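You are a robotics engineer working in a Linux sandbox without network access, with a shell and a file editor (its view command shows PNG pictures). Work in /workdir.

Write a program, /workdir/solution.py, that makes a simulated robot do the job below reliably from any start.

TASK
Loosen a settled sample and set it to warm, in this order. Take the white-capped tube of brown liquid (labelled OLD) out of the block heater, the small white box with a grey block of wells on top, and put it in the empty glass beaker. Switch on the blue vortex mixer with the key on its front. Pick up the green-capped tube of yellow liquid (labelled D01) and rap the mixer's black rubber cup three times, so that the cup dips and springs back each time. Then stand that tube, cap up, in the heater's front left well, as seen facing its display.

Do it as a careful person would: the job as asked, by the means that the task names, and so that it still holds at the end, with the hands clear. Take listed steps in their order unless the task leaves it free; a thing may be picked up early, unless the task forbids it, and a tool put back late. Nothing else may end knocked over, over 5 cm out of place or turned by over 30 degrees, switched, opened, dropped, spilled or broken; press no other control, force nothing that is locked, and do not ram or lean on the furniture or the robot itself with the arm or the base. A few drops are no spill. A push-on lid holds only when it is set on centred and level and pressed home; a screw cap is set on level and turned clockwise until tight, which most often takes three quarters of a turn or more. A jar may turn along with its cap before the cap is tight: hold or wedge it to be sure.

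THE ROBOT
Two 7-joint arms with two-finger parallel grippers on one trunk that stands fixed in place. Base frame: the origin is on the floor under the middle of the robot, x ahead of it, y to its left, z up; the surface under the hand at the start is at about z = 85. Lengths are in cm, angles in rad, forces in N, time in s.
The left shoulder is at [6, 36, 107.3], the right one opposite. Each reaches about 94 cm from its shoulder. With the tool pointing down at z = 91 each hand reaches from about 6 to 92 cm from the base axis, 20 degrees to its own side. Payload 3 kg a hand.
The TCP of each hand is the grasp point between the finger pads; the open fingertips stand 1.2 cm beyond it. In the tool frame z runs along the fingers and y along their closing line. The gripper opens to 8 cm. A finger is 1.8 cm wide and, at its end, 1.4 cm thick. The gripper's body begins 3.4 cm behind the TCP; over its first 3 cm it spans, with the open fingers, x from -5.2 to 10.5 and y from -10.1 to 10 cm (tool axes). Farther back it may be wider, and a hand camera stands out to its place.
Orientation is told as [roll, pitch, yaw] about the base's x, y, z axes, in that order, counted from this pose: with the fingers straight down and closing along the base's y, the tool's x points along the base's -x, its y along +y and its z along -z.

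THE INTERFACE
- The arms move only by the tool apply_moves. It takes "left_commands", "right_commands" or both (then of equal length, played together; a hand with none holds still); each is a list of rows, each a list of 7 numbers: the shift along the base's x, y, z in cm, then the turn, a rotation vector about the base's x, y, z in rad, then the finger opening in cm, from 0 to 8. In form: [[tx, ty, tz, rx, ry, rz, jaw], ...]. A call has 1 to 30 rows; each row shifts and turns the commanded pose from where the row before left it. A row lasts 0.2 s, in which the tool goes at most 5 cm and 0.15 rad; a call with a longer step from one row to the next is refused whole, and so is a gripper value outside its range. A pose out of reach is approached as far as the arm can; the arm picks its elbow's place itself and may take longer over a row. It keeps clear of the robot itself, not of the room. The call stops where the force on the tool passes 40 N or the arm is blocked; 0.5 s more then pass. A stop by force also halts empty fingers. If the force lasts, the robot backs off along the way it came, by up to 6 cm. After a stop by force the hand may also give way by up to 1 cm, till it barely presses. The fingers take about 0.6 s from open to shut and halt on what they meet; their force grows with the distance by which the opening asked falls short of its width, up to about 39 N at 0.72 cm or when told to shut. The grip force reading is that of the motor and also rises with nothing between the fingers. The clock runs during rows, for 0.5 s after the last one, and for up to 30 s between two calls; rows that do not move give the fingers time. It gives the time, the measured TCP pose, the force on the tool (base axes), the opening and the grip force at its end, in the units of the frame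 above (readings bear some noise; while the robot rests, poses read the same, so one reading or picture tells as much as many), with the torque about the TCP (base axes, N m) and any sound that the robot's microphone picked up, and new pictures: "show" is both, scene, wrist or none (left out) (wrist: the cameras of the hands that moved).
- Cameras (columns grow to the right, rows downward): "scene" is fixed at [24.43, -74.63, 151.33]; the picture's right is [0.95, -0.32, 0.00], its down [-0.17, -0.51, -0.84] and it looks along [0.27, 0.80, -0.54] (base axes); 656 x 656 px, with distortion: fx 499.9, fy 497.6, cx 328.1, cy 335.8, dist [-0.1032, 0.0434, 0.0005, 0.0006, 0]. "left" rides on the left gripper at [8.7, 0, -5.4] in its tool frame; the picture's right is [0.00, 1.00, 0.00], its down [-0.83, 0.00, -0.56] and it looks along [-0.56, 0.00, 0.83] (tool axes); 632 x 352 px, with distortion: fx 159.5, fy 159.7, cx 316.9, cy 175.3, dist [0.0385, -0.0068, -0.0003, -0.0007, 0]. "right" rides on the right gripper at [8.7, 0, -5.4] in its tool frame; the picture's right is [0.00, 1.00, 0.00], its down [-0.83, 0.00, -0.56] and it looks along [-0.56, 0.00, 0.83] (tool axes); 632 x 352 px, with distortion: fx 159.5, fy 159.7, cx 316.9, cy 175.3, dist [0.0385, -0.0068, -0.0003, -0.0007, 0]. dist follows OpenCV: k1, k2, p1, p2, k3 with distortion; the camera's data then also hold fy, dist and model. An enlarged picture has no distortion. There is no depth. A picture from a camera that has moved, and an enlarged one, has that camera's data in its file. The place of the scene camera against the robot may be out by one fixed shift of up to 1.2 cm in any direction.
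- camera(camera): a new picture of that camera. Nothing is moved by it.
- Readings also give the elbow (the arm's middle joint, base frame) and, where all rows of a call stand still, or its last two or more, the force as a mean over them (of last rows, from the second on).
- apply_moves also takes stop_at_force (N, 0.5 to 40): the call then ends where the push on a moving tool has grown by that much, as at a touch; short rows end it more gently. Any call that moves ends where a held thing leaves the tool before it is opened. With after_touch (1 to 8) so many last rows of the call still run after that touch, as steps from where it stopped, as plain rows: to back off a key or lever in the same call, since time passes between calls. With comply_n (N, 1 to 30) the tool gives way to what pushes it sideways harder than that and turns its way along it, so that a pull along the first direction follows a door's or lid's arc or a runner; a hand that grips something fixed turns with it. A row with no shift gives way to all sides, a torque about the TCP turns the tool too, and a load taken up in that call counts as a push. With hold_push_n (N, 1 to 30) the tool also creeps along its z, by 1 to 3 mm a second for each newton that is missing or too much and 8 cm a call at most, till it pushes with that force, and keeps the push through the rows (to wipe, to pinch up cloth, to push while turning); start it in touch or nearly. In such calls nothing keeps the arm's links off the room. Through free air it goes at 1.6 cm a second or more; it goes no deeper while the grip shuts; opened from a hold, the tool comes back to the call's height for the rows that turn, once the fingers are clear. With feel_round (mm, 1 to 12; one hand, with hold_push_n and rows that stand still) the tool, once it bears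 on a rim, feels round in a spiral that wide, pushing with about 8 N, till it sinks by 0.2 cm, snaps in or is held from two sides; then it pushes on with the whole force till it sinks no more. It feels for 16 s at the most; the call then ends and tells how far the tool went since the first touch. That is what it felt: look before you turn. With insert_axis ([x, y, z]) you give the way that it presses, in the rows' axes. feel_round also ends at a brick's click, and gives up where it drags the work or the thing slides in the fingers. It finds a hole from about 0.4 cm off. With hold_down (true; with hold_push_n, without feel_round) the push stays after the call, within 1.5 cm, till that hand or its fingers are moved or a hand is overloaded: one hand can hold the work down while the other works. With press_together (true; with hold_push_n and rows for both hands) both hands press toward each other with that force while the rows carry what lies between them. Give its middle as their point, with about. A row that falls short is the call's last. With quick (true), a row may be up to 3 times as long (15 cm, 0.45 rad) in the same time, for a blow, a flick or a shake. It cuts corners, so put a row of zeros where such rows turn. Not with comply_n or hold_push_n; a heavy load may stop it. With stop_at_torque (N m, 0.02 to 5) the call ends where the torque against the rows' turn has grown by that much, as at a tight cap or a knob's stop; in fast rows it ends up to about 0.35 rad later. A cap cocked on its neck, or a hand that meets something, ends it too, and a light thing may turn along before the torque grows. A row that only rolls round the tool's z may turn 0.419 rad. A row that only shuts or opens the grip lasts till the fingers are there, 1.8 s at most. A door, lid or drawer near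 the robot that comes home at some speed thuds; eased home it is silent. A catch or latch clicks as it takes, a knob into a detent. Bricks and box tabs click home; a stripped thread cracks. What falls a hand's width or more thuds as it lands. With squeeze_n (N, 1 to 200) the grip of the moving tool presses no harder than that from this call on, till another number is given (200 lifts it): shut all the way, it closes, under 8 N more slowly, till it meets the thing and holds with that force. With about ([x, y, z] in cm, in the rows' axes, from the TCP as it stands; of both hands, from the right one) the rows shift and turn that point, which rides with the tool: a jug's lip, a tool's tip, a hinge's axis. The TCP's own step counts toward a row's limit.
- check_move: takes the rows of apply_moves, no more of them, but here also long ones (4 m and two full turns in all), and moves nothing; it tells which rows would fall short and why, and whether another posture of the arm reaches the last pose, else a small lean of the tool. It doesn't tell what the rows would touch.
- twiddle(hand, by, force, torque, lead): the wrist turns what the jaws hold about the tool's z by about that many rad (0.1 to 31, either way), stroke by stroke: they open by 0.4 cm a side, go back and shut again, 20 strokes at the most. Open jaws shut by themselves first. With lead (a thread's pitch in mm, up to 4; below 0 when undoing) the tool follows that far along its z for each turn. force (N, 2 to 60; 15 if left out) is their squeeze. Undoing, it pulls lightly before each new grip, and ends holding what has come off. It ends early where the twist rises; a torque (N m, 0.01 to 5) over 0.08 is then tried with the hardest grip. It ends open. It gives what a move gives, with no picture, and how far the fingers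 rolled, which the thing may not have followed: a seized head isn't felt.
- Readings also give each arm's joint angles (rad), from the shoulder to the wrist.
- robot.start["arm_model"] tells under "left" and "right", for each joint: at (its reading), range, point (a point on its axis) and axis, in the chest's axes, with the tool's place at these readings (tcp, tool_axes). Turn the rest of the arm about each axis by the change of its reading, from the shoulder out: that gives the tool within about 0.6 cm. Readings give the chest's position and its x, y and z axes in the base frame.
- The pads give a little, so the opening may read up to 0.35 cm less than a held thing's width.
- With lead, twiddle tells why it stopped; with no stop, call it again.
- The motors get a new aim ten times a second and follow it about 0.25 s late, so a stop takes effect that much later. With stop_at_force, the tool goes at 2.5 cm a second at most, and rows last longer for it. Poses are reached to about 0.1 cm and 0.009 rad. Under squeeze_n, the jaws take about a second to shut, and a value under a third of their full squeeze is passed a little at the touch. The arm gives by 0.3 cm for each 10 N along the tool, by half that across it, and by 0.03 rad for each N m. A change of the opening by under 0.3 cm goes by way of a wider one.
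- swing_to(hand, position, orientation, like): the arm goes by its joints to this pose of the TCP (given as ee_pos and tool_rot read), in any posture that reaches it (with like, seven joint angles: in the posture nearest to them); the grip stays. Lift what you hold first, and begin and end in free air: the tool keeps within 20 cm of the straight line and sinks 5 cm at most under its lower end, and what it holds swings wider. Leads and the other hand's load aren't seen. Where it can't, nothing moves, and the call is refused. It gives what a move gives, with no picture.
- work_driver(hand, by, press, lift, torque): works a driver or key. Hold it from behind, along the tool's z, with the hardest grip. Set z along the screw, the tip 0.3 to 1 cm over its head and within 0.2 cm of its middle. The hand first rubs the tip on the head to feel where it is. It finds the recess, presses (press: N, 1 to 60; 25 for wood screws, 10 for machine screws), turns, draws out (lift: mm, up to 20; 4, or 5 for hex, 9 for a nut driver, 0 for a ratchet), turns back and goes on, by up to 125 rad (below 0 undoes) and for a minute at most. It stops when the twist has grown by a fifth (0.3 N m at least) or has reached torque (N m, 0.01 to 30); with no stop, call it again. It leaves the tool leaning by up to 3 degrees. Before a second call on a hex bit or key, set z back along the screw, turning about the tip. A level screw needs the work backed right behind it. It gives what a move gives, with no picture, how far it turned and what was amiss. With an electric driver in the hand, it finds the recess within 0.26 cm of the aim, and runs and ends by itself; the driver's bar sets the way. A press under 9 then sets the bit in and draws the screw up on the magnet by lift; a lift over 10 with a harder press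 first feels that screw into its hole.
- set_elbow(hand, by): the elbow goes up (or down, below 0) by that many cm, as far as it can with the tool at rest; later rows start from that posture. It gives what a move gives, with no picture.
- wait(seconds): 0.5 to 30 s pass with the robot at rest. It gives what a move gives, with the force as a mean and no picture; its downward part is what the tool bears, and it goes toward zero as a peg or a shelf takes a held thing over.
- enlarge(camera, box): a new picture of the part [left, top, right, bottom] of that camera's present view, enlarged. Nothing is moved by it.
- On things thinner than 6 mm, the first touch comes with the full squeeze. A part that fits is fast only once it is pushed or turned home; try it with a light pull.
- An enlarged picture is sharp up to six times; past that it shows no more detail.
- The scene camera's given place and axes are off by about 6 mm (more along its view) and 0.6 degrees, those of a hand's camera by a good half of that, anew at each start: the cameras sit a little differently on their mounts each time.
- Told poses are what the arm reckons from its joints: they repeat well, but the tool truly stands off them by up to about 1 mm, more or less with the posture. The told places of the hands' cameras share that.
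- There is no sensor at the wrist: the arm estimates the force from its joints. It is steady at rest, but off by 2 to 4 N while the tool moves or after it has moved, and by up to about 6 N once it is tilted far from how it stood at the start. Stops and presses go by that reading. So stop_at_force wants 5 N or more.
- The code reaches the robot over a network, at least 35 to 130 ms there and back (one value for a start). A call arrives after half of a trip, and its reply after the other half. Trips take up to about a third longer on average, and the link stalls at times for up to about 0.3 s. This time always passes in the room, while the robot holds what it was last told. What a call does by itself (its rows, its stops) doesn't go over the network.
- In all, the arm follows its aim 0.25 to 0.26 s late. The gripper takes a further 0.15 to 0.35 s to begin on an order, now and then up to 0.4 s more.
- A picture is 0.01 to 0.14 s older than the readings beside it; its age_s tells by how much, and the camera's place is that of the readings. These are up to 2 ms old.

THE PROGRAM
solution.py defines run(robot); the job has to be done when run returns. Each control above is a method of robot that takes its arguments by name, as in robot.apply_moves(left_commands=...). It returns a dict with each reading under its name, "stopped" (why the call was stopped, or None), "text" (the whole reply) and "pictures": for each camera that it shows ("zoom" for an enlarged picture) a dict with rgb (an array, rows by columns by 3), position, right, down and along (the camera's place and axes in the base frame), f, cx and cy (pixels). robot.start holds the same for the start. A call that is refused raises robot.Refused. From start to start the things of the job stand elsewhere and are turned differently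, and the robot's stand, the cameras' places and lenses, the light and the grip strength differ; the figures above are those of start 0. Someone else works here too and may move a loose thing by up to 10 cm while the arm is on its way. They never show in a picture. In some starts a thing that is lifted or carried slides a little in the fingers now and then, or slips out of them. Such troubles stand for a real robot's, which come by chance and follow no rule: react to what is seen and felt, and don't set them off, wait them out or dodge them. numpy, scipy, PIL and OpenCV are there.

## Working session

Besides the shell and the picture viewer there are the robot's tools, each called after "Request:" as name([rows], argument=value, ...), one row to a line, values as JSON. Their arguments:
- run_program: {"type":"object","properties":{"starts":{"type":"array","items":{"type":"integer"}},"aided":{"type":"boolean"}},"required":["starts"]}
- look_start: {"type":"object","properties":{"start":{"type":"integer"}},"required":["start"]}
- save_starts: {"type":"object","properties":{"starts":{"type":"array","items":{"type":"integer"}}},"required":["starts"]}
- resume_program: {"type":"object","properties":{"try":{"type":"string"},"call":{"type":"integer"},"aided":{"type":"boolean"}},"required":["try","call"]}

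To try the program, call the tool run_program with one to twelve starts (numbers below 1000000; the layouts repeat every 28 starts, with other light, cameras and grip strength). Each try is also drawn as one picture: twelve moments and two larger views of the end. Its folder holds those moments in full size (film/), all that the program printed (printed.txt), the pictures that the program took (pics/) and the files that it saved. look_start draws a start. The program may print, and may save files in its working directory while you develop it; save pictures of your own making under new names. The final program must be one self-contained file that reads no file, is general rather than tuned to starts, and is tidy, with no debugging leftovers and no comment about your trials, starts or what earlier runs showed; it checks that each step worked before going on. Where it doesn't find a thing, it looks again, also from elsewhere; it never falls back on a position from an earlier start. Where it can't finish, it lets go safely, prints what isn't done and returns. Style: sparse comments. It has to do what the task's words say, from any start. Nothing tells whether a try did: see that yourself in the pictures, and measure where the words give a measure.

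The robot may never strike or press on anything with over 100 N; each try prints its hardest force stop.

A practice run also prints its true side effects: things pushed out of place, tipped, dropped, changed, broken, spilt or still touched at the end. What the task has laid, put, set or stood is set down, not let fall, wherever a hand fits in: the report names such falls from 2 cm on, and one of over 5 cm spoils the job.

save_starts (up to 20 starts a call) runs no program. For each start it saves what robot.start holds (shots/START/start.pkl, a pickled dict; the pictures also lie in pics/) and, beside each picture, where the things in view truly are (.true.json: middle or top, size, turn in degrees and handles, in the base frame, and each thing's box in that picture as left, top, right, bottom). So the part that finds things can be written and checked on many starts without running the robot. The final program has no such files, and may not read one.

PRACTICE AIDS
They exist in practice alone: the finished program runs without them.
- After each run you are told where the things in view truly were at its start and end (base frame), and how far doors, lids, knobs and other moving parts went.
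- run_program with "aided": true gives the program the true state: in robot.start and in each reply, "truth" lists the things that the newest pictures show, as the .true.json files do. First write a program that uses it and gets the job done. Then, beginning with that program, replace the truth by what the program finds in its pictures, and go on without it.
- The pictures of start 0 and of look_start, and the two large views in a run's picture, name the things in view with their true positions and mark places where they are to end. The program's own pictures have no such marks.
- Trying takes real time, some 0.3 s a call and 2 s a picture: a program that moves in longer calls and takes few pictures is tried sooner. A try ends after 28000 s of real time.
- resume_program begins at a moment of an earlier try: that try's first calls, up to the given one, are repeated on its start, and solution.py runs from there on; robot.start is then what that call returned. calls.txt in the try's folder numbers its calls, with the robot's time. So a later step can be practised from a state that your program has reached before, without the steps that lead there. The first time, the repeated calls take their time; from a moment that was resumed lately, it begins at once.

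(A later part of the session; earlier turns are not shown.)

```bash
cd /workdir && awk 'length>120 {print FILENAME": "FNR": "length}' solution.py && cat dev/build.sh && sed -n 1,420p solution.py
```

```text
solution.py: 225: 123
solution.py: 289: 121
solution.py: 574: 126
solution.py: 968: 121
solution.py: 975: 122
cd /workdir/dev; cat p1_core.py p2_find.py p3_plan.py p4_job.py > full.py
if [ "$1" = final ]; then cp full.py ../solution.py; else cat full.py dbg.py $1 > ../solution.py; fi
python3 -m pyflakes full.py 2>/dev/null; python3 -c "import full"
"""Put the OLD tube in the beaker, switch on the mixer, rap its cup with D01 and stand D01 in the heater."""
import itertools
from contextlib import suppress

import cv2
import numpy as np
from scipy import ndimage
from scipy.optimize import least_squares
from scipy.spatial.transform import Rotation

UP = np.array([0.0, 0.0, 1.0])
BENCH = 85.0


def unit(v):
    return v / np.maximum(np.linalg.norm(v, axis=-1, keepdims=True), 1e-9)


def turn(axis, degrees):
    return Rotation.from_euler(axis, degrees, degrees=True).as_matrix()


def aligned(a, b):
    """The smallest rotation that takes unit vector a to b."""
    cross = np.cross(a, b)
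    return Rotation.from_rotvec(unit(cross) * np.arctan2(np.linalg.norm(cross), a @ b)).as_matrix()


def heading(degrees):
    return np.array([np.cos(np.radians(degrees)), np.sin(np.radians(degrees)), 0.0])


def bearing(v):
    return np.degrees(np.arctan2(v[1], v[0]))


def placed(points, pose):
    """Points of a thing that stands on the bench at pose (x, y, yaw)."""
    return np.asarray(points, float) @ turn("z", pose[2]).T + [pose[0], pose[1], BENCH]


def lathe(*profile, n=32):
    """Points of a round body about the z axis, from (radius, z) pairs."""
    a = np.linspace(0, 2 * np.pi, n, endpoint=False)
    return np.vstack([np.c_[r * np.cos(a), r * np.sin(a), np.full(n, z)] for r, z in profile])


def corners(xs, ys, zs):
    return np.array(list(itertools.product(xs, ys, zs)), float)


class View:
    """A picture and its camera; shift corrects the camera's place along its own axes."""

    def __init__(self, picture, shift=(0, 0, 0)):
        self.picture = picture
        self.axes = np.array([picture["right"], picture["down"], picture["along"]], float)
        self.place = np.array(picture["position"], float) + np.asarray(shift) @ self.axes
        self.focal = np.array([picture["f"], picture.get("fy", picture["f"])], float)
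        self.centre = np.array([picture["cx"], picture["cy"]], float)
        self.dist = np.array(picture.get("dist", [0] * 5), float)
        self.size = np.array(picture["rgb"].shape[1::-1])
        rgb = cv2.GaussianBlur(picture["rgb"].astype(np.float32), (0, 0), 0.7)
        self.r, self.g, self.b = np.log(rgb + 12).transpose(2, 0, 1)
        self.light = (self.r + self.g + self.b) / 3

    def tint(self, name):
        r, g, b = self.r, self.g, self.b
        return {
            "dark": lambda: -self.light,
            "black": lambda: -np.maximum(np.maximum(r, g), b),
            "white": lambda: np.minimum(np.minimum(r, g), b),
            "brown": lambda: r - b,
            "green": lambda: g - np.maximum(r, b),
            "blue": lambda: b - np.maximum(r, g),
            "orange": lambda: r - np.maximum(g, b),
            "yellow": lambda: np.minimum(r, g) - b,
            "teal": lambda: np.minimum(g, b) - r,
        }[name]()

    def _bend(self, xy):
        k1, k2, p1, p2, k3 = self.dist
        x, y = xy[..., 0], xy[..., 1]
        rr = np.minimum(x * x + y * y, 6.0)
        scale = 1 + rr * (k1 + rr * (k2 + rr * k3))
        return np.stack([x * scale + 2 * p1 * x * y + p2 * (rr + 2 * x * x),
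                         y * scale + 2 * p2 * x * y + p1 * (rr + 2 * y * y)], -1)

    def project(self, points):
        d = (np.asarray(points, float) - self.place) @ self.axes.T
        return self._bend(d[..., :2] / np.maximum(d[..., 2:], 0.05)) * self.focal + self.centre

    def ray(self, uv):
        seen = (np.asarray(uv, float) - self.centre) / self.focal
        xy = seen.copy()
        for _ in range(8):
            xy += seen - self._bend(xy)
        return unit(np.concatenate([xy, np.ones_like(xy[..., :1])], -1) @ self.axes)

    def on_level(self, uv, z):
        d = self.ray(uv)
        return self.place + d * (z - self.place[2]) / np.minimum(d[..., 2:], -1e-3)

    def inside(self, uv, border=0):
        return np.all((uv >= border) & (uv <= self.size - 1 - border), axis=-1)

    def scale(self, point):
        """Pixels per cm at a point."""
        return self.focal[0] / max((point - self.place) @ self.axes[2], 0.05)

    def sample(self, image, points):
        return pixels(image, self.project(points))


def pixels(image, uv):
    return ndimage.map_coordinates(image, [uv[..., 1], uv[..., 0]], order=1, cval=np.nan)


def blobs(mask, least):
    """Pixel lists (u, v) of the connected parts of a mask, largest first."""
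    count, labels, stats, _ = cv2.connectedComponentsWithStats(mask.astype(np.uint8))
    order = sorted(range(1, count), key=lambda i: -stats[i, cv2.CC_STAT_AREA])
    return [np.argwhere(labels == i)[:, ::-1].astype(float) for i in order[:30]
            if stats[i, cv2.CC_STAT_AREA] >= least]


def outline_samples(uv, n=48, convex=True):
    """Evenly spaced places on the hull (or else the loop) of uv, as weights on its points, with outward normals."""
    a = cv2.convexHull(uv.astype(np.float32), returnPoints=False).ravel() if convex else np.arange(len(uv))
    b = np.roll(a, -1)
    side = uv[b] - uv[a]
    length = np.linalg.norm(side, axis=1)
    ends = np.cumsum(length)
    along = (np.arange(n) + 0.5) / n * ends[-1]
    k = np.searchsorted(ends, along)
    back = (ends[k] - along) / np.maximum(length[k], 1e-9)
    weights = np.zeros((n, len(uv)))
    weights[np.arange(n), a[k]] += back
    weights[np.arange(n), b[k]] += 1 - back
    normal = side[:, ::-1] * [1, -1]
    return weights, unit(normal[k]) * np.sign(np.sum(normal * uv[a]))


def fit_outlines(views, images, shape, guess, reach, spread, contrast=0.12, loops=()):
    """Adjust guess until each part of shape(guess) is outlined by a fall in its image.

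    reach is how far to search (cm), spread how far each parameter may stray; parts not in loops are convex.
    Returns the parameters and, for each part, the share of its outline that lies on such an edge.
    """
    x = start = np.array(guess, float)
    views = views if isinstance(views, list) else [views] * len(images)
    for width in (reach, reach, reach / 2, reach / 4, reach / 4):
        edges = []
        for k, (view, image, part) in enumerate(zip(views, images, shape(x))):
            uv, scale = view.project(part), view.scale(part.mean(0))
            weights, normal = outline_samples(uv, convex=k not in loops)
            span = max(int(width * scale), 4)
            steps = np.arange(-span - 2, span + 3)
            profile = pixels(image, (weights @ uv)[:, None] + normal[:, None] * steps[:, None])
            fall = np.nan_to_num(profile[:, :-4] + profile[:, 1:-3] - profile[:, 3:-1] - profile[:, 4:]) / 2
            best = np.argmax(fall * (1 - 0.5 * (steps[2:-2] / span) ** 2), 1)
            found = fall[np.arange(len(best)), best] > contrast
            offset = np.sum(normal * (weights @ uv), 1) + steps[2:-2][best]
            edges.append((weights, normal, offset, found, max(0.04 * scale, 1.5)))

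        def gaps(p):
            return [(np.sum(normal * (weights @ view.project(part)), 1) - offset) / slack
                    for view, part, (weights, normal, offset, _, slack) in zip(views, shape(p), edges)]

        def errors(step):
            return np.concatenate([g[e[3]] for g, e in zip(gaps(x + step), edges)] + [(x + step - start) / spread])

        x = x + least_squares(errors, np.zeros_like(x), loss="soft_l1" if width == reach else "cauchy",
                              f_scale=0.5, x_scale=spread, max_nfev=25).x
    return x, np.array([np.mean(e[3] & (abs(g) < 1)) for g, e in zip(gaps(x), edges)])


def best_shift(view, images, parts, shifts, gap):
    """The shift that best lays the parts' outlines on falls in their images, and its score."""
    score = np.zeros(len(shifts))
    for image, part in zip(images, parts):
        weights, normal = outline_samples(view.project(part), 24)
        uv = view.project(weights @ part + shifts[:, None])
        step = normal * max(gap * view.scale(part.mean(0)), 1.0)
        score += np.clip(np.nan_to_num(pixels(image, uv - step) - pixels(image, uv + step)), -0.1, 0.4).mean(1)
    return shifts[np.argmax(score)], score.max()


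def fit_standing(view, images, parts, guess, contrast):
    """The pose of a thing on the bench; its height gives a little, since the camera may be slightly askew."""
    give = np.linalg.norm(placed(np.zeros(3), guess) - view.place) / 250
    x, share = fit_outlines(view, images, lambda x: [part + x[3] * UP for part in parts(x[:3])], [*guess, 0],
                            0.5, np.array([1.0, 1.0, 5.0, give]), contrast)
    return x[:3], share


def grid(reach, step):
    line = np.arange(-reach, reach + step / 2, step)
    return corners(line, line, [0])


# The hand, in tool axes.
CAMERA_PLACE = np.array([8.65, 0.0, -5.31])
CAMERA_AXES = np.array([[0, 1, 0], [-0.827, 0, -0.5622], [-0.5622, 0, 0.827]])
SHUT_PADS = np.vstack([corners([0.875], [-0.845, 0.845], [-0.745, 0.79]), corners([-0.875], [-0.68, 0.68], [-0.745])])

# The things, each in its own axes: x away from its front, z up from its foot.
WELLS = corners([1.0, 5.6], [3.5, 0.0, -3.5], [13.5])
FRONT_LEFT = 0
WELL_DEPTH = 5.9
HEATER_KEY = corners([-10.4, -10.0], [-6.4, -3.0], [2.6, 5.0])
HEATER_DISPLAY = corners([-10.0], [-1.1, 5.9], [2.6, 5.0])
BLOCK_TOP = corners([-1.2, 7.8], [-5.5, 5.5], [13.5])
MIXER_BODY = np.vstack([lathe((0.96, 1.2), (1.24, 1.55), (1.25, 4.85), (1.16, 5.45), n=16) + corner
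                        for corner in corners([-5.84, 5.84], [-4.53, 4.53], [0])] + [lathe((4.0, 7.8), (3.6, 8.55))])
MIXER_KEY = corners([-7.25, -7.0], [-1.7, 1.7], [1.5, 3.3])
MIXER_DISPLAY = corners([-7.0], [-4.55, -2.24], [1.75, 3.1])
MIXER_LAMP = np.array([-7.05, 3.25, 2.45])
CUP = lathe((1.15, 9.45), (1.5, 9.7), (1.72, 11.47))
CUP_FLOOR, CUP_TRAVEL = 10.3, 0.3
RIM_RADIUS, RIM_HEIGHT, BEAKER_FLOOR = 3.43, 9.4, 0.3
TUBE_LENGTH, TUBE_RADIUS, CAP_HEIGHT, RACK_FLOOR = 12.0, 0.8, 11.4, 0.3
FLOORS = BENCH + np.array([0.0, 7.0, WELLS[0, 2] - WELL_DEPTH, CUP_FLOOR, WELLS[0, 2]])
CAP = lathe((1.1, 10.8), (1.1, 11.85), (0.97, 12.0))
CAP_FRONT = np.array([1.1 * heading(a) + z * UP for z, way in ((11.0, 1), (12.15, -1)) for a in range(-84, 85, 12)[::way]])
LIQUID = lathe((0.22, 0.09), (0.71, 2.17), (0.71, 3.2))


def tool_pose(picture):
    """The tool's place and axes that belong to a hand camera's picture."""
    axes = np.array([picture["right"], picture["down"], picture["along"]]).T @ CAMERA_AXES
    return picture["position"] - axes @ CAMERA_PLACE, Rotation.from_matrix(axes).as_matrix()


def mount_shift(view):
    """How far the camera sits off its told place, from a picture of the shut pads; None if unclear."""
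    place, axes = tool_pose(view.picture)
    pads, black = SHUT_PADS @ axes.T + place, view.tint("black")
    sight = unit(place - view.place)
    across = np.array([axes[:, 1], np.cross(sight, axes[:, 1]), sight])
    shift, _ = best_shift(view, [black], [pads], grid(1.4, 0.1) @ across, 0.15)
    shift, share = fit_outlines(view, [black], lambda x: [pads + x], shift, 0.25, np.ones(3))
    return -shift @ view.axes.T if share[0] > 0.7 else None


def spots(view, tint, level, z, least, most):
    """Places at height z of the patches of a colour that are between least and most cm across."""
    found = []
    for uv in blobs(view.tint(tint) > level, 5):
        place = view.on_level(uv.mean(0), z)
        slant = unit(place - view.place) @ view.axes[2]
        across = 2 * np.sqrt(len(uv) * slant / np.pi) / view.scale(place)
        if least < across < most and 20 < place[0] < 115 and abs(place[1]) < 80:
            found.append((place, uv))
    return found


def heater_guesses(view):
    """Poses of the heater, from its orange key with the teal display to its left."""
    teal, guesses = np.maximum(view.tint("teal"), 0), []
    for key, _ in spots(view, "orange", 0.25, BENCH + 3.8, 1.3, 5.0):
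        poses = [[*(key - turn("z", yaw) @ HEATER_KEY.mean(0))[:2], yaw] for yaw in range(-50, 51, 10)]
        line = np.linspace(HEATER_DISPLAY[:2].mean(0), HEATER_DISPLAY[2:].mean(0), 12)
        lit = [np.nan_to_num(view.sample(teal, placed(line, pose))).mean() for pose in poses]
        if max(lit) > 0.2:
            guesses.append(np.array(poses[np.argmax(lit)]))
    return guesses


def block_parts(pose):
    return [lathe((0.92, -0.1)) + well for well in placed(WELLS, pose)] + [placed(BLOCK_TOP, pose)]


def heater_parts(pose):
    return block_parts(pose) + [placed(HEATER_KEY, pose), placed(HEATER_DISPLAY, pose)]


def fit_wells(view, guess):
    """The heater's pose from a close view of its block."""
    images = [view.tint("dark")] * (len(WELLS) + 1)
    shift, _ = best_shift(view, images, block_parts(guess), grid(5.0, 0.25), 0.25)
    pose, share = fit_outlines(view, images, block_parts, guess + shift, 0.3, np.array([0.5, 0.5, 4.0]))
    return pose if np.linalg.norm((pose - guess)[:2]) < 1.5 and np.sum(share[:-1] > 0.6) >= 2 else None


def capped_well(views, heater):
    """Which well a white cap stands over."""
    caps = [CAP + well - WELL_DEPTH * UP for well in placed(WELLS, heater)]
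    scores = [[best_shift(view, [view.tint("white")], [cap], grid(0.6, 0.3), 0.35)[1] for cap in caps] for view in views]
    return int(np.argmax(np.sum(np.power(scores, 3), 0)))


def fit_heater(view, guess):
    """The heater's pose from a view of its front and its wells."""
    dark = view.tint("dark")
    images = [dark] * (len(WELLS) + 1) + [view.tint("orange"), dark]
    key, trials = placed(HEATER_KEY.mean(0), guess), []
    for yaw in guess[2] + np.arange(-30, 31, 3):
        pose = np.array([*(key - turn("z", yaw) @ HEATER_KEY.mean(0))[:2], yaw])
        shift, score = best_shift(view, images, heater_parts(pose), grid(2.4, 0.3), 0.3)
        trials.append((score, pose + shift))
    guess = max(trials, key=lambda t: t[0])[1]
    pose, share = fit_standing(view, images, heater_parts, guess, 0.1)
    return pose if np.sum(share[:len(WELLS)] > 0.8) >= 2 and share[-2:].mean() > 0.55 else None


def mixer_guesses(view):
    return [np.array([place[0] + 0.5, place[1], 0.0]) for place, _ in spots(view, "blue", 0.22, BENCH + 5, 7, 17)]


def mixer_parts(pose):
    return [placed(part, pose) for part in (MIXER_BODY, MIXER_KEY, MIXER_DISPLAY, CUP)]


def fit_mixer(view, guess, yaws=(0,), reach=1.5):
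    """The mixer's pose; None unless its front shows."""
    blue = view.tint("blue")
    images = [blue, -blue, -blue, view.tint("black")]
    trials = []
    for yaw in yaws:
        shift, score = best_shift(view, images, mixer_parts(guess + [0, 0, yaw]), grid(reach, 0.3), 0.35)
        trials.append((score, guess + shift + [0, 0, yaw]))
    guess = max(trials, key=lambda t: t[0])[1]
    pose, share = fit_standing(view, images, mixer_parts, guess, 0.06)
    return pose if share[1:3].max() > 0.6 and share.mean() > 0.5 else None


def fit_cup(view, guess):
    """The mixer's pose from a close view of its cup."""
    images = [view.tint("black")]
    shift, _ = best_shift(view, images, [placed(CUP, guess)], grid(0.9, 0.15), 0.2)
    x, share = fit_outlines(view, images, lambda x: [placed(CUP, [*x[:2], 0]) + x[2] * UP],
                            [*(guess + shift)[:2], 0], 0.3, np.array([0.5, 0.5, 0.15]), 0.08)
    return np.array([*x[:2], guess[2]]) if share[0] > 0.45 else None


def lamp_lit(view, mixer):
    glow = view.sample(view.g, placed(MIXER_LAMP + grid(0.8, 0.1)[:, ::-1], mixer))
    return np.sum(glow > np.log(200)) > 12


def cap_guesses(view):
    return [np.array([place[0], place[1], 0.0])
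            for place, uv in spots(view, "green", 0.22, BENCH + RACK_FLOOR + 11.5, 1.6, 3.4)
            if np.median(pixels(view.tint("yellow"), uv)) > 0.25]


def fit_cap(view, guess, floor=RACK_FLOOR):
    """The place of the green-capped tube, standing that high over the bench."""
    images, cap = [view.tint("green")], CAP + floor * UP
    shift, _ = best_shift(view, images, [placed(cap, guess)], grid(3.0, 0.2), 0.25)
    place, share = fit_outlines(view, images, lambda x: [placed(cap, [*x, 0])], (guess + shift)[:2], 0.3,
                                np.full(2, 0.5), 0.08)
    return np.array([*place, 0.0]) if share[0] > 0.6 else None


def tube_points(points, tip, axis):
    """Points of a tube whose tip is at tip and whose cap lies along axis."""
    front = unit(np.cross(axis, [0, 1, 0]))
    return points @ np.array([front, np.cross(axis, front), axis]) + tip


def fit_held_tube(views, tip, axis):
    """Tip and axis (tool axes) of the held green-capped tube, from views of its cap and its liquid."""
    images = [views[0].tint("green"), views[1].tint("yellow")]
    poses = [tool_pose(view.picture) for view in views]

    def held(x):
        swing = Rotation.from_euler("yx", x[:2], degrees=True).as_matrix()
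        return swing @ (tip + x[2] * axis + x[3] * np.cross(axis, [0, 1, 0])) + [0, x[4], 0], swing @ axis

    def shape(x):
        return [tube_points(part, *held(x)) @ axes.T + place for part, (place, axes) in zip((CAP_FRONT, LIQUID), poses)]

    def score(x):
        return sum(best_shift(view, [image], [part], grid(0.2, 0.2), 0.2)[1]
                   for view, image, part in zip(views, images, shape(x)))

    guess = max(([swing, 0, slide, 0, 0] for swing in np.arange(-30, 31, 2.0)
                 for slide in np.arange(-0.9, 1.3, 0.3)), key=score)
    x, share = fit_outlines(views, images, shape, guess, 0.35, np.array([4, 2, 0.4, 0.2, 0.1]), 0.08, [0])
    return held(x) if share.min() > 0.25 and share.mean() > 0.45 else None


def rim_peaks(view, low, high, step, count):
    """Likeliest middles of the beaker's rim, a thin dark ring, between two corners; with their scores."""
    pad, gap = RIM_RADIUS + 1, max(0.3, 3 * step)
    xs, ys = (np.arange(low[i] - pad, high[i] + pad, step) for i in (0, 1))
    level = corners(xs, ys, [BENCH + RIM_HEIGHT]).reshape(len(xs), len(ys), 3)
    light = cv2.GaussianBlur(view.light, (0, 0), max(0.04 * view.scale(level.mean((0, 1))), 0.1))
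    plan = view.sample(light, level)

    def moved(image, way):
        return np.roll(image, tuple(-np.round(way[:2] / step).astype(int)), (0, 1))

    score = np.zeros_like(plan)
    for angle in np.arange(0, 180, 7.5):
        way = heading(angle)
        line = np.minimum(moved(plan, gap * way), moved(plan, -gap * way)) - plan
        line = np.clip(np.nan_to_num(line) / 0.15, 0, 1)
        score += (moved(line, RIM_RADIUS * way) + moved(line, -RIM_RADIUS * way)) / 48
    score = ndimage.gaussian_filter(score, 0.08 / step) - ndimage.uniform_filter(score, int(2.5 / step))
    tops = np.argwhere((score == ndimage.maximum_filter(score, int(3 / step))) & (score > 0.1))
    tops = sorted(tops, key=lambda t: -score[tuple(t)])[:count]
    return [(np.array([xs[i], ys[j], 0.0]), score[i, j]) for i, j in tops]


def beaker_guesses(view):
    return [place for place, score in rim_peaks(view, (24, -62), (85, 45), 0.15, 2) if score > 0.17]


def fit_beaker(view, guess, reach=3.0):
    peaks = rim_peaks(view, guess - reach, guess + reach, 0.06, 1)
    return peaks[0][0] if peaks and peaks[0][1] > 0.23 else None


def bystanders(views):
    """Boxes (x, y, yaw, half sizes, top) under whatever shows the same colour from several sides."""
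    axes = np.arange(24.0, 112), np.arange(-80.0, 70), np.arange(BENCH + 2, BENCH + 32)
    cells, sights, found = corners(*axes).reshape(*map(len, axes), 3), [], []
```

```bash
cd /workdir && sed -n 420,830p solution.py
```

```text
    cells, sights, found = corners(*axes).reshape(*map(len, axes), 3), [], []
    for view in views:
        uv = view.project(cells)
        side, low = np.moveaxis((uv - view.centre) / view.focal, -1, 0)
        beside_fingers = view.inside(uv) & ((low < 0.25) | ((abs(side) > 1.1) & (low < 0.65)))
        u, v = np.moveaxis(np.where(beside_fingers[..., None], uv + 0.5, 0).astype(int), -1, 0)
        sights.append((beside_fingers, v, u))
    for tint, least in (("green", 0.2), ("blue", 0.3), ("yellow", 0.55), ("teal", 0.35)):
        masks = [ndimage.maximum_filter(view.tint(tint), 5) > least for view in views]
        votes = sum(seen & mask[v, u] for mask, (seen, v, u) in zip(masks, sights))
        solid = (votes >= 3) & (votes >= 0.8 * sum(seen for seen, _, _ in sights))
        labels, _ = ndimage.label(solid, np.ones((3, 3, 3)))
        for part in sorted(ndimage.value_indices(labels, ignore_value=0).values(), key=lambda p: -len(p[0])):
            # Colour that a larger thing accounts for is no sign of another one.
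            if sum(np.mean(seen[part] & mask[v[part], u[part]]) > 0.5 for mask, (seen, v, u) in zip(masks, sights)) < 3:
                continue
            for mask, (seen, v, u) in zip(masks, sights):
                taken = np.zeros_like(mask)
                taken[v[part], u[part]] = True
                mask &= ~ndimage.maximum_filter(taken, 9)
            # The cones of sight overlap most widely at the thing's true height.
            areas = np.bincount(part[2])
            level = np.flatnonzero(areas >= 0.85 * areas.max())[-1]
            middle, size, yaw = cv2.minAreaRect(cells[part][part[2] == level, :2].astype(np.float32))
            found.append((*middle, yaw, size[0] / 2, size[1] / 2, axes[2][level]))
    return found


def gains(before, view, tints):
    """For each tint, how much it has grown (0 to 1) since a picture from the same place."""
    uv = before.project(view.on_level(np.moveaxis(np.indices(view.size), 0, -1).swapaxes(0, 1), BENCH + 4))
    maps = []
    for tint in tints:
        old, new = pixels(before.tint(tint), uv), view.tint(tint)
        old = np.nan_to_num(old + np.nanmedian(new - old), nan=9)
        maps.append(np.clip((new - ndimage.maximum_filter(old, 3) - 0.04) / 0.12, 0, 1))
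    return maps


def rested(tops, axes):
    """The nearest cap middles and axes with which tubes stand, lean or lie on one of the floors."""
    up = axes[:, 2:]
    axes = unit(np.where(up > 0.975, UP, np.where(up < 0.2, axes * [1, 1, 0] + 0.03 * UP, axes)))
    rise = CAP_HEIGHT * axes[:, 2] + TUBE_RADIUS * np.hypot(axes[:, 0], axes[:, 1])
    floor = FLOORS[np.argmin(abs((tops[:, 2] - rise)[:, None] - FLOORS), 1)]
    return np.c_[tops[:, :2], floor + rise], axes


def stray_tube(earlier, views, cap, liquid):
    """Tip and axis of a tube that shows in the views and not in the earlier ones; or None."""
    sights = []
    for before, view in zip(earlier, views):
        lid, fill, lighter, darker = gains(before, view, (cap, liquid, "white", "dark"))
        body = np.maximum(fill, np.maximum(lighter, darker))
        sights.append((view, ndimage.gaussian_filter(lid, 2.5), *ndimage.gaussian_filter([fill, body], (0, 1.5, 1.5))))

    def votes(layer, points):
        seen = np.sort([np.nan_to_num(sight[0].sample(sight[layer], points)) for sight in sights], axis=0)
        return seen[-3:].mean(0) / 2 + seen[-2] / 2

    def best(tops, axes):
        def along(layer, *depths):
            return np.mean([votes(layer, tops - depth * axes) for depth in depths], 0)

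        tops, axes = rested(tops, axes)
        whole = along(1, 0) + along(2, 7.5, 9, 10) + along(3, 1.5, 3, 4.5, 6, 7.5, 9) - along(3, -2, 13) / 2
        scores = np.minimum(whole, 6 * along(1, 0))
        return tops[scores.argmax()], axes[scores.argmax()], scores.max()

    cells = np.stack(np.meshgrid(np.arange(24, 104, 0.7), np.arange(-66, 50, 0.7), BENCH + np.arange(1, 27, 0.7)), -1)
    likely = votes(1, cells) + votes(3, cells) / 2
    peaks = likely == ndimage.maximum_filter(likely, 3)
    tops = cells[peaks][np.argsort(-likely[peaks])[:60]]
    axes = np.array([turn("z", yaw) @ turn("y", lean) @ UP for lean in range(0, 91, 5)
                     for yaw in np.linspace(0, 360, int(72 * np.sin(np.radians(lean))) + 1, endpoint=False)])
    top, axis, score = best(np.repeat(tops, len(axes), 0), np.tile(axes, (len(tops), 1)))
    nudges = corners(*[[-1, 0, 1]] * 3)
    for step in (0.6, 0.6, 0.3, 0.3, 0.15, 0.15, 0.07):
        tops = np.repeat(top + step * nudges, len(nudges), 0)
        top, axis, score = best(tops, unit(tops - np.tile(top - 9 * axis + step * nudges, (len(nudges), 1))))
    return (top - CAP_HEIGHT * axis, axis) if score > 1.2 else None


DOWN = np.diag([-1.0, 1.0, -1.0])
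UPPER_ARM, FOREARM, FOLDED = 32.66, 39.28, 22.5
WRIST_OFFSET, WRIST_BULGE, TOOL_LENGTH = 8.8, 8.5, 20.7
HAND_BALLS = np.array(
    [(0, y, z, r) for z, r, w in ((-5.3, 2.0, 8.1), (-7.6, 2.7, 7.4), (-9.4, 3.0, 7.0)) for y in np.linspace(-w, w, 9)]
    + [(-3.8, y, z, 1.6) for y in (-0.7, 0.7) for z in (-4.9, -6.8)]
    + [(9.0, 0, -5.6, 2.0), (6.2, 0, -7.4, 1.0), (4.2, 0, -8.6, 1.0), (0, 7, -13.5, 2.6), (0, -7, -13.5, 2.6)]
    + [(0, 0, z, 4.6) for z in (-13, -17, -21, -26)])


def finger_balls(opening):
    return np.array([(0, side * (opening / 2 + y), z, r)
                     for side in (-1, 1) for y, z, r in ((0.7, 0.2, 1.0), (1.7, -2.2, 1.2))])


def finger_ends(opening):
    return corners([-0.93, 0.93], [-opening / 2 - 1.3, opening / 2 + 1.3], [1.2])


def orient(yaw, tilt, roll=0, spin=0):
    """Tool axes with the fingers tilted from straight down toward the heading yaw."""
    return turn("z", yaw) @ turn("y", -tilt) @ turn("x", roll) @ turn("z", spin) @ DOWN


def shifted(pose, by):
    return pose[0] + by, pose[1]


def backed(pose, by):
    return shifted(pose, -by * pose[1][:, 2])


def apart(a, b):
    """The distance and the angle between two poses."""
    return np.array([np.linalg.norm(a[0] - b[0]), Rotation.from_matrix(a[1] @ b[1].T).magnitude()])


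class Hold:
    """Where a tube sits in the hand: its tip and the way to its cap, in tool axes."""

    def __init__(self, tip, axis):
        self.tip, self.axis = tip, axis

    @classmethod
    def under_cap(cls, tilt):
        axis = orient(0, tilt).T @ UP
        return cls(-(TUBE_LENGTH - 2.5) * axis, axis)

    def pose(self, tip, yaw, axis=UP):
        """The tool pose that puts the tube's tip and axis there, turned by yaw about the tube."""
        axes = aligned(UP, axis) @ turn("z", yaw) @ aligned(DOWN @ self.axis, UP) @ DOWN
        return tip - axes @ self.tip, axes

    def balls(self):
        return np.array([[*(self.tip + s * self.axis), r] for s, r in ((0.4, 0.4), (2, 0.9), (4, 0.9), (6, 0.9))])


def box(pose, middle, half, top, radius=0.0):
    """An upright box with rounded sides that stands on the bench."""
    return [*placed([*middle, 0], pose)[:2], pose[2], half[0], half[1], radius, BENCH + top]


def pillar(place, top, radius):
    return [place[0], place[1], 0, 0, 0, radius, BENCH + top]


def heater_boxes(pose):
    return [box(pose, (0, 0), (9.2, 7.0), 7.2, 1.0), box(pose, (3.3, 0), (4.5, 5.5), 13.5)]


def mixer_boxes(pose):
    return [box(pose, (0, 0), (5.6, 4.5), 5.8, 1.3), pillar(pose, 7.8, 4.3), pillar(pose, 9.0, 3.0), pillar(pose, 11.6, 1.65)]


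def box_distances(points, boxes):
    """Distance from each point (rows) to each box (columns)."""
    boxes = np.asarray(boxes, float).reshape(-1, 7)
    dx, dy = points[:, :1] - boxes[:, 0], points[:, 1:2] - boxes[:, 1]
    c, s = np.cos(np.radians(boxes[:, 2])), np.sin(np.radians(boxes[:, 2]))
    a, b = abs(c * dx + s * dy) - boxes[:, 3], abs(c * dy - s * dx) - boxes[:, 4]
    side = np.hypot(np.maximum(a, 0), np.maximum(b, 0)) + np.minimum(np.maximum(a, b), 0) - boxes[:, 5]
    over = points[:, 2:3] - boxes[:, 6]
    return np.hypot(np.maximum(side, 0), np.maximum(over, 0)) + np.minimum(np.maximum(side, over), 0)


class Trouble(Exception):
    pass


class Arm:
    """One arm with its gripper and camera."""

    def __init__(self, robot, name):
        self.robot, self.name, self.reading = robot, name, robot.start
        self.side = 1 if name == "left" else -1
        self.shoulder = np.add(robot.start["chest position"], robot.start["arm_model"][name]["point"][0])
        self.first = robot.start["pictures"][name]
        self.pose = tool_pose(self.first)
        self.shift = np.zeros(3)
        self.jaw = 8.0
        self.hold = self.tip = None
        self.missed = []

    def read(self, name):
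        return np.array(self.reading[f"{self.name}_{name}"], float)

    def outward(self, point):
        return bearing(point - self.shoulder)

    def roll(self, pose):
        """How far the last joint turns the hand off the line from the shoulder; it turns farther above 0."""
        return (self.side * (self.outward(pose[0]) - bearing(pose[1][:, 1]) + 90) + 135) % 360 - 135

    def twist(self, pose):
        """The hand's heading, counted the way that its last joint can turn."""
        return self.outward(pose[0]) - self.side * self.roll(pose)

    def joints(self, pose):
        """Wrist (with the bulge at its side) and elbow for a tool pose, elbow up, and the play left in the elbow."""
        along = pose[1][:, 2]
        top = pose[0] - TOOL_LENGTH * along
        level = unit((top - self.shoulder) * [1, 1, 0])
        ahead, forearm = np.cross(along, np.cross(level, -UP)), level
        for _ in range(5):
            wrist = top - WRIST_OFFSET * unit(forearm - (forearm @ along) * along + 0.2 * ahead)
            span = np.linalg.norm(wrist - self.shoulder)
            line = (wrist - self.shoulder) / span
            rise = unit(UP - line[2] * line)
            part = min((span ** 2 + UPPER_ARM ** 2 - FOREARM ** 2) / (2 * span), UPPER_ARM)
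            elbow = self.shoulder + part * line + np.sqrt(max(UPPER_ARM ** 2 - part ** 2, 0)) * rise
            forearm = unit(unit(wrist - elbow) - 0.21 * rise)
        bulge = wrist + WRIST_BULGE * unit(np.cross(along, top - wrist))
        return [wrist, bulge], elbow, min(UPPER_ARM + FOREARM - span, span - FOLDED)

    def room(self, pose, boxes, extra=None):
        """The clearance of the hand's body and the arm, and of any extra balls; far below 0 out of reach."""
        wrist, elbow, spare = self.joints(pose)
        if spare < 0.45 or not -100 < self.roll(pose) < 195:
            return -20 + min(spare, 0)
        balls = HAND_BALLS if extra is None else np.vstack([HAND_BALLS, extra])
        points = np.vstack([balls[:, :3] @ pose[1].T + pose[0], *np.linspace(wrist, elbow, 6)])
        gaps = np.c_[box_distances(points, boxes), points[:, 2] - BENCH].min(1)
        return np.min(gaps - np.r_[balls[:, 3], np.full(12, 6.0)])

    def strain(self, poses, boxes):
        """How unwelcome these poses are; infinite if the arm cannot take one."""
        room = min(self.room(pose, boxes) for pose in poses)
        if room < 0.2:
            return np.inf
        spare, roll = min(self.joints(pose)[2] for pose in poses), self.roll(poses[0])
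        tight = max(3 - room, 0) ** 2 + 0.3 * max(3 - spare, 0) ** 2 + (max(-50 - roll, 0) / 20) ** 2
        failed = sum(10 * np.exp(-np.sum((apart(poses[0], pose) / [10, 0.4]) ** 2)) for pose in self.missed)
        return tight + failed + min((roll / 45) ** 2, 2 + abs(roll) / 300)

    def between(self, a, b, step):
        """Poses from a (left out) to b, one for each row."""
        twists = self.twist(a), self.twist(b)
        start = turn("z", -twists[0]) @ a[1]
        swing = Rotation.from_matrix(turn("z", -twists[1]) @ b[1] @ start.T).as_rotvec()
        angle = np.linalg.norm(swing) + abs(np.radians(twists[1] - twists[0]))
        n = int(max(np.ceil(np.linalg.norm(b[0] - a[0]) / step), np.ceil(angle / 0.13), 1))
        return [(a[0] + t * (b[0] - a[0]),
                 turn("z", np.interp(t, (0, 1), twists)) @ Rotation.from_rotvec(t * swing).as_matrix() @ start)
                for t in np.arange(1, n + 1) / n]

    def play(self, rows, **options):
        """Run rows of shifts and turns; tells whether the call was stopped."""
        rows = [[*map(float, row), self.jaw] for row in rows]
        self.reading = self.robot.apply_moves(**{f"{self.name}_commands": rows}, **options)
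        self.pose = self.read("ee_pos"), Rotation.from_euler("xyz", self.read("tool_rot")).as_matrix() @ DOWN
        if self.hold:
            self.tip = self.pose[0] + self.pose[1] @ self.hold.tip
            if self.read("opening") < 1.0:
                self.hold = None
                raise Trouble("the tube has slipped out of the fingers")
        return bool(self.reading["stopped"])

    def move(self, *goals, step=3.0, **options):
        """Go straight from goal to goal; tells whether the arm was stopped on the way."""
        path = [self.pose]
        for k, goal in enumerate(goals):
            path += path[-1:] * (k > 0) + self.between(path[-1], goal, step)
        rows = [np.r_[b[0] - a[0], Rotation.from_matrix(b[1] @ a[1].T).as_rotvec()] for a, b in zip(path, path[1:])]
        return any(self.play(rows[i:i + 30], **options) for i in range(0, len(rows), 30))

    def go(self, *goals, step=3.0):
        """Move through free air and make sure of arriving."""
        for _ in range(3):
            if self.move(*goals, step=step):
                break
            if np.all(apart(self.pose, goals[-1]) < [0.3, 0.03]):
                return
            goals = goals[-1:]
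        self.missed.append(goals[-1])
        raise Trouble(f"the {self.name} hand did not get where it was sent")

    def ease(self, goal):
        """Go gently to a pose, or till the hand meets something; tells how far short it ended."""
        way, short = unit(goal[0] - self.pose[0]), np.inf
        for _ in range(4):
            stopped = self.move(goal, step=0.5, stop_at_force=10)
            before, short = short, (goal[0] - self.pose[0]) @ way
            if not stopped or short < 0.35 or before - short < 0.15:
                break
        return short

    def travel(self, goal, boxes):
        """Go to a pose by the shortest of a few routes that keeps clear of the boxes."""
        extra = finger_balls(max(self.jaw, self.read("opening")))
        if self.hold:
            extra = np.vstack([extra, self.hold.balls()])
        way_out = next((z for z in range(20) if self.room(shifted(self.pose, z * UP), boxes, extra) > -0.5), 0)
        if way_out:
            self.go(shifted(self.pose, way_out * UP), step=1.5)
        need = min(2.5, self.room(self.pose, boxes, extra), self.room(goal, boxes, extra)) - 0.25
        detours = [np.array(d, float) for d in ((0, 0, 0), (0, 0, 5), (0, 0, 11), (0, 0, 20), (-9, 0, 4), (-18, 0, 8))]
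        routes = [[self.pose, shifted(self.pose, a), shifted(goal, b), goal] for a in detours for b in detours]
        routes.sort(key=lambda r: np.linalg.norm(np.diff([pose[0] for pose in r], axis=0), axis=1).sum())
        best, most = None, min(need, 0.3)
        for route in routes:
            room = min(self.room(pose, boxes, extra)
                       for a, b in zip(route, route[1:]) for pose in self.between(a, b, 2.0))
            if room >= most:
                best, most = route, room
            if room >= need:
                break
        if best is None:
            raise Trouble(f"the {self.name} hand has no clear way")
        self.go(*[b for a, b in zip(best[:2], best[1:3]) if np.any(a[0] != b[0]) and np.any(b[0] != goal[0])], goal)

    def grip(self, opening, **options):
        self.jaw = float(opening)
        self.play([np.zeros(6)], **options)
        return self.read("opening")

    def heard(self, sound):
        return sound in str(self.reading.get("heard", ""))

    def view(self, picture):
        self.pose = tool_pose(picture)
        return View(picture, self.shift)

    def look(self):
        return self.view(self.robot.camera(camera=self.name)["pictures"][self.name])

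    def zoom(self, point, radius):
        """An enlarged view of the ball round a point."""
        axes = CAMERA_AXES @ self.pose[1].T
        place = self.pose[0] + self.pose[1] @ CAMERA_PLACE
        wide = View({**self.first, "position": place, "right": axes[0], "down": axes[1], "along": axes[2]}, self.shift)
        across = unit(np.cross(point - place, axes[:2]))
        uv = wide.project(point + radius * np.vstack([across, -across]))
        low = np.clip(uv.min(0), 0, wide.size - 40)
        high = np.clip(uv.max(0), low + 40, wide.size)
        reply = self.robot.enlarge(camera=self.name, box=[int(v) for v in (*low, *high)])
        return self.view(reply["pictures"]["zoom"])


def cheapest(options, what):
    """The option (cost first) that costs least."""
    best = min(options, key=lambda option: option[0], default=(np.inf,))
    if not np.isfinite(best[0]):
        raise Trouble(f"no hand can {what}")
    return best


def watching(point, yaw, distance, steep, tilt):
    """The tool pose whose camera looks down on a point from that distance, steep degrees below level."""
    axes = orient(yaw, tilt)
    camera = point + distance * (np.sin(np.radians(steep)) * UP - np.cos(np.radians(steep)) * heading(yaw))
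    return camera - axes @ CAMERA_PLACE, axes


def lookout(x, y, yaw=0, tilt=0):
    return np.array([x, y, BENCH + 38]), orient(yaw, tilt)


class Job:
    FINDERS = {
        "heater": (heater_guesses, fit_heater, (-2, 0, 8), 12.5),
        "mixer": (mixer_guesses, lambda view, guess: fit_mixer(view, guess, range(-45, 46, 9), 3.6), (0, 0, 5.5), 10.5),
        "beaker": (beaker_guesses, fit_beaker, (0, 0, RIM_HEIGHT), 6.5),
        "sample": (cap_guesses, fit_cap, (0, 0, 11.5), 4.5),
    }
    LOOKOUTS = (40, -30, 0, 20), (66, -36, 0, -10), (66, -5, -40, 15), (42, -5, 0, 20)

    def __init__(self, robot):
        self.robot = robot
        self.arms = [Arm(robot, "right"), Arm(robot, "left")]
        self.at, self.others = {}, []
        self.first_views = self.views = None
        self.filled_well, self.beaker_filled, self.raps = None, False, 0
        self.hand = self.home = None  # the arm that has taken a tube which is not yet in its place, and from where
        self.to_do = {"put the OLD tube in the beaker": self.discard_old,
                      "switch on the mixer": self.switch_on,
                      "rap the cup three times with D01": self.rap,
                      "stand D01 in the front left well": self.stand_in_well}

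    def boxes(self):
        found = list(self.others)
        if "heater" in self.at:
            found += heater_boxes(self.at["heater"])
        if self.filled_well is not None:
            found.append(pillar(self.well(self.filled_well), 19.6, 1.2))
        if "mixer" in self.at:
            found += mixer_boxes(self.at["mixer"])
        if "sample" in self.at:
            found.append(pillar(self.at["sample"], 12.3, 1.3))
        if "beaker" in self.at:
            found.append(pillar(self.at["beaker"], *((12.3, 4.6) if self.beaker_filled else (9.5, 3.8))))
        return found

    def well(self, index):
        return placed(WELLS[index], self.at["heater"])

    def holding(self):
        return self.hand is not None and self.hand.hold is not None

    def rise(self, arm):
        x, _, z = arm.pose[0]
        if z < BENCH + 27:
            arm.move(shifted(arm.pose, 2 * UP))
            arm.travel(shifted(arm.pose, [min(0, 62 - x), 0, BENCH + 28 - z]), self.boxes())

    def park(self, arm):
        goal = lookout(32, 40 * arm.side)
        if np.linalg.norm(arm.pose[0] - goal[0]) > 3:
            self.rise(arm)
```

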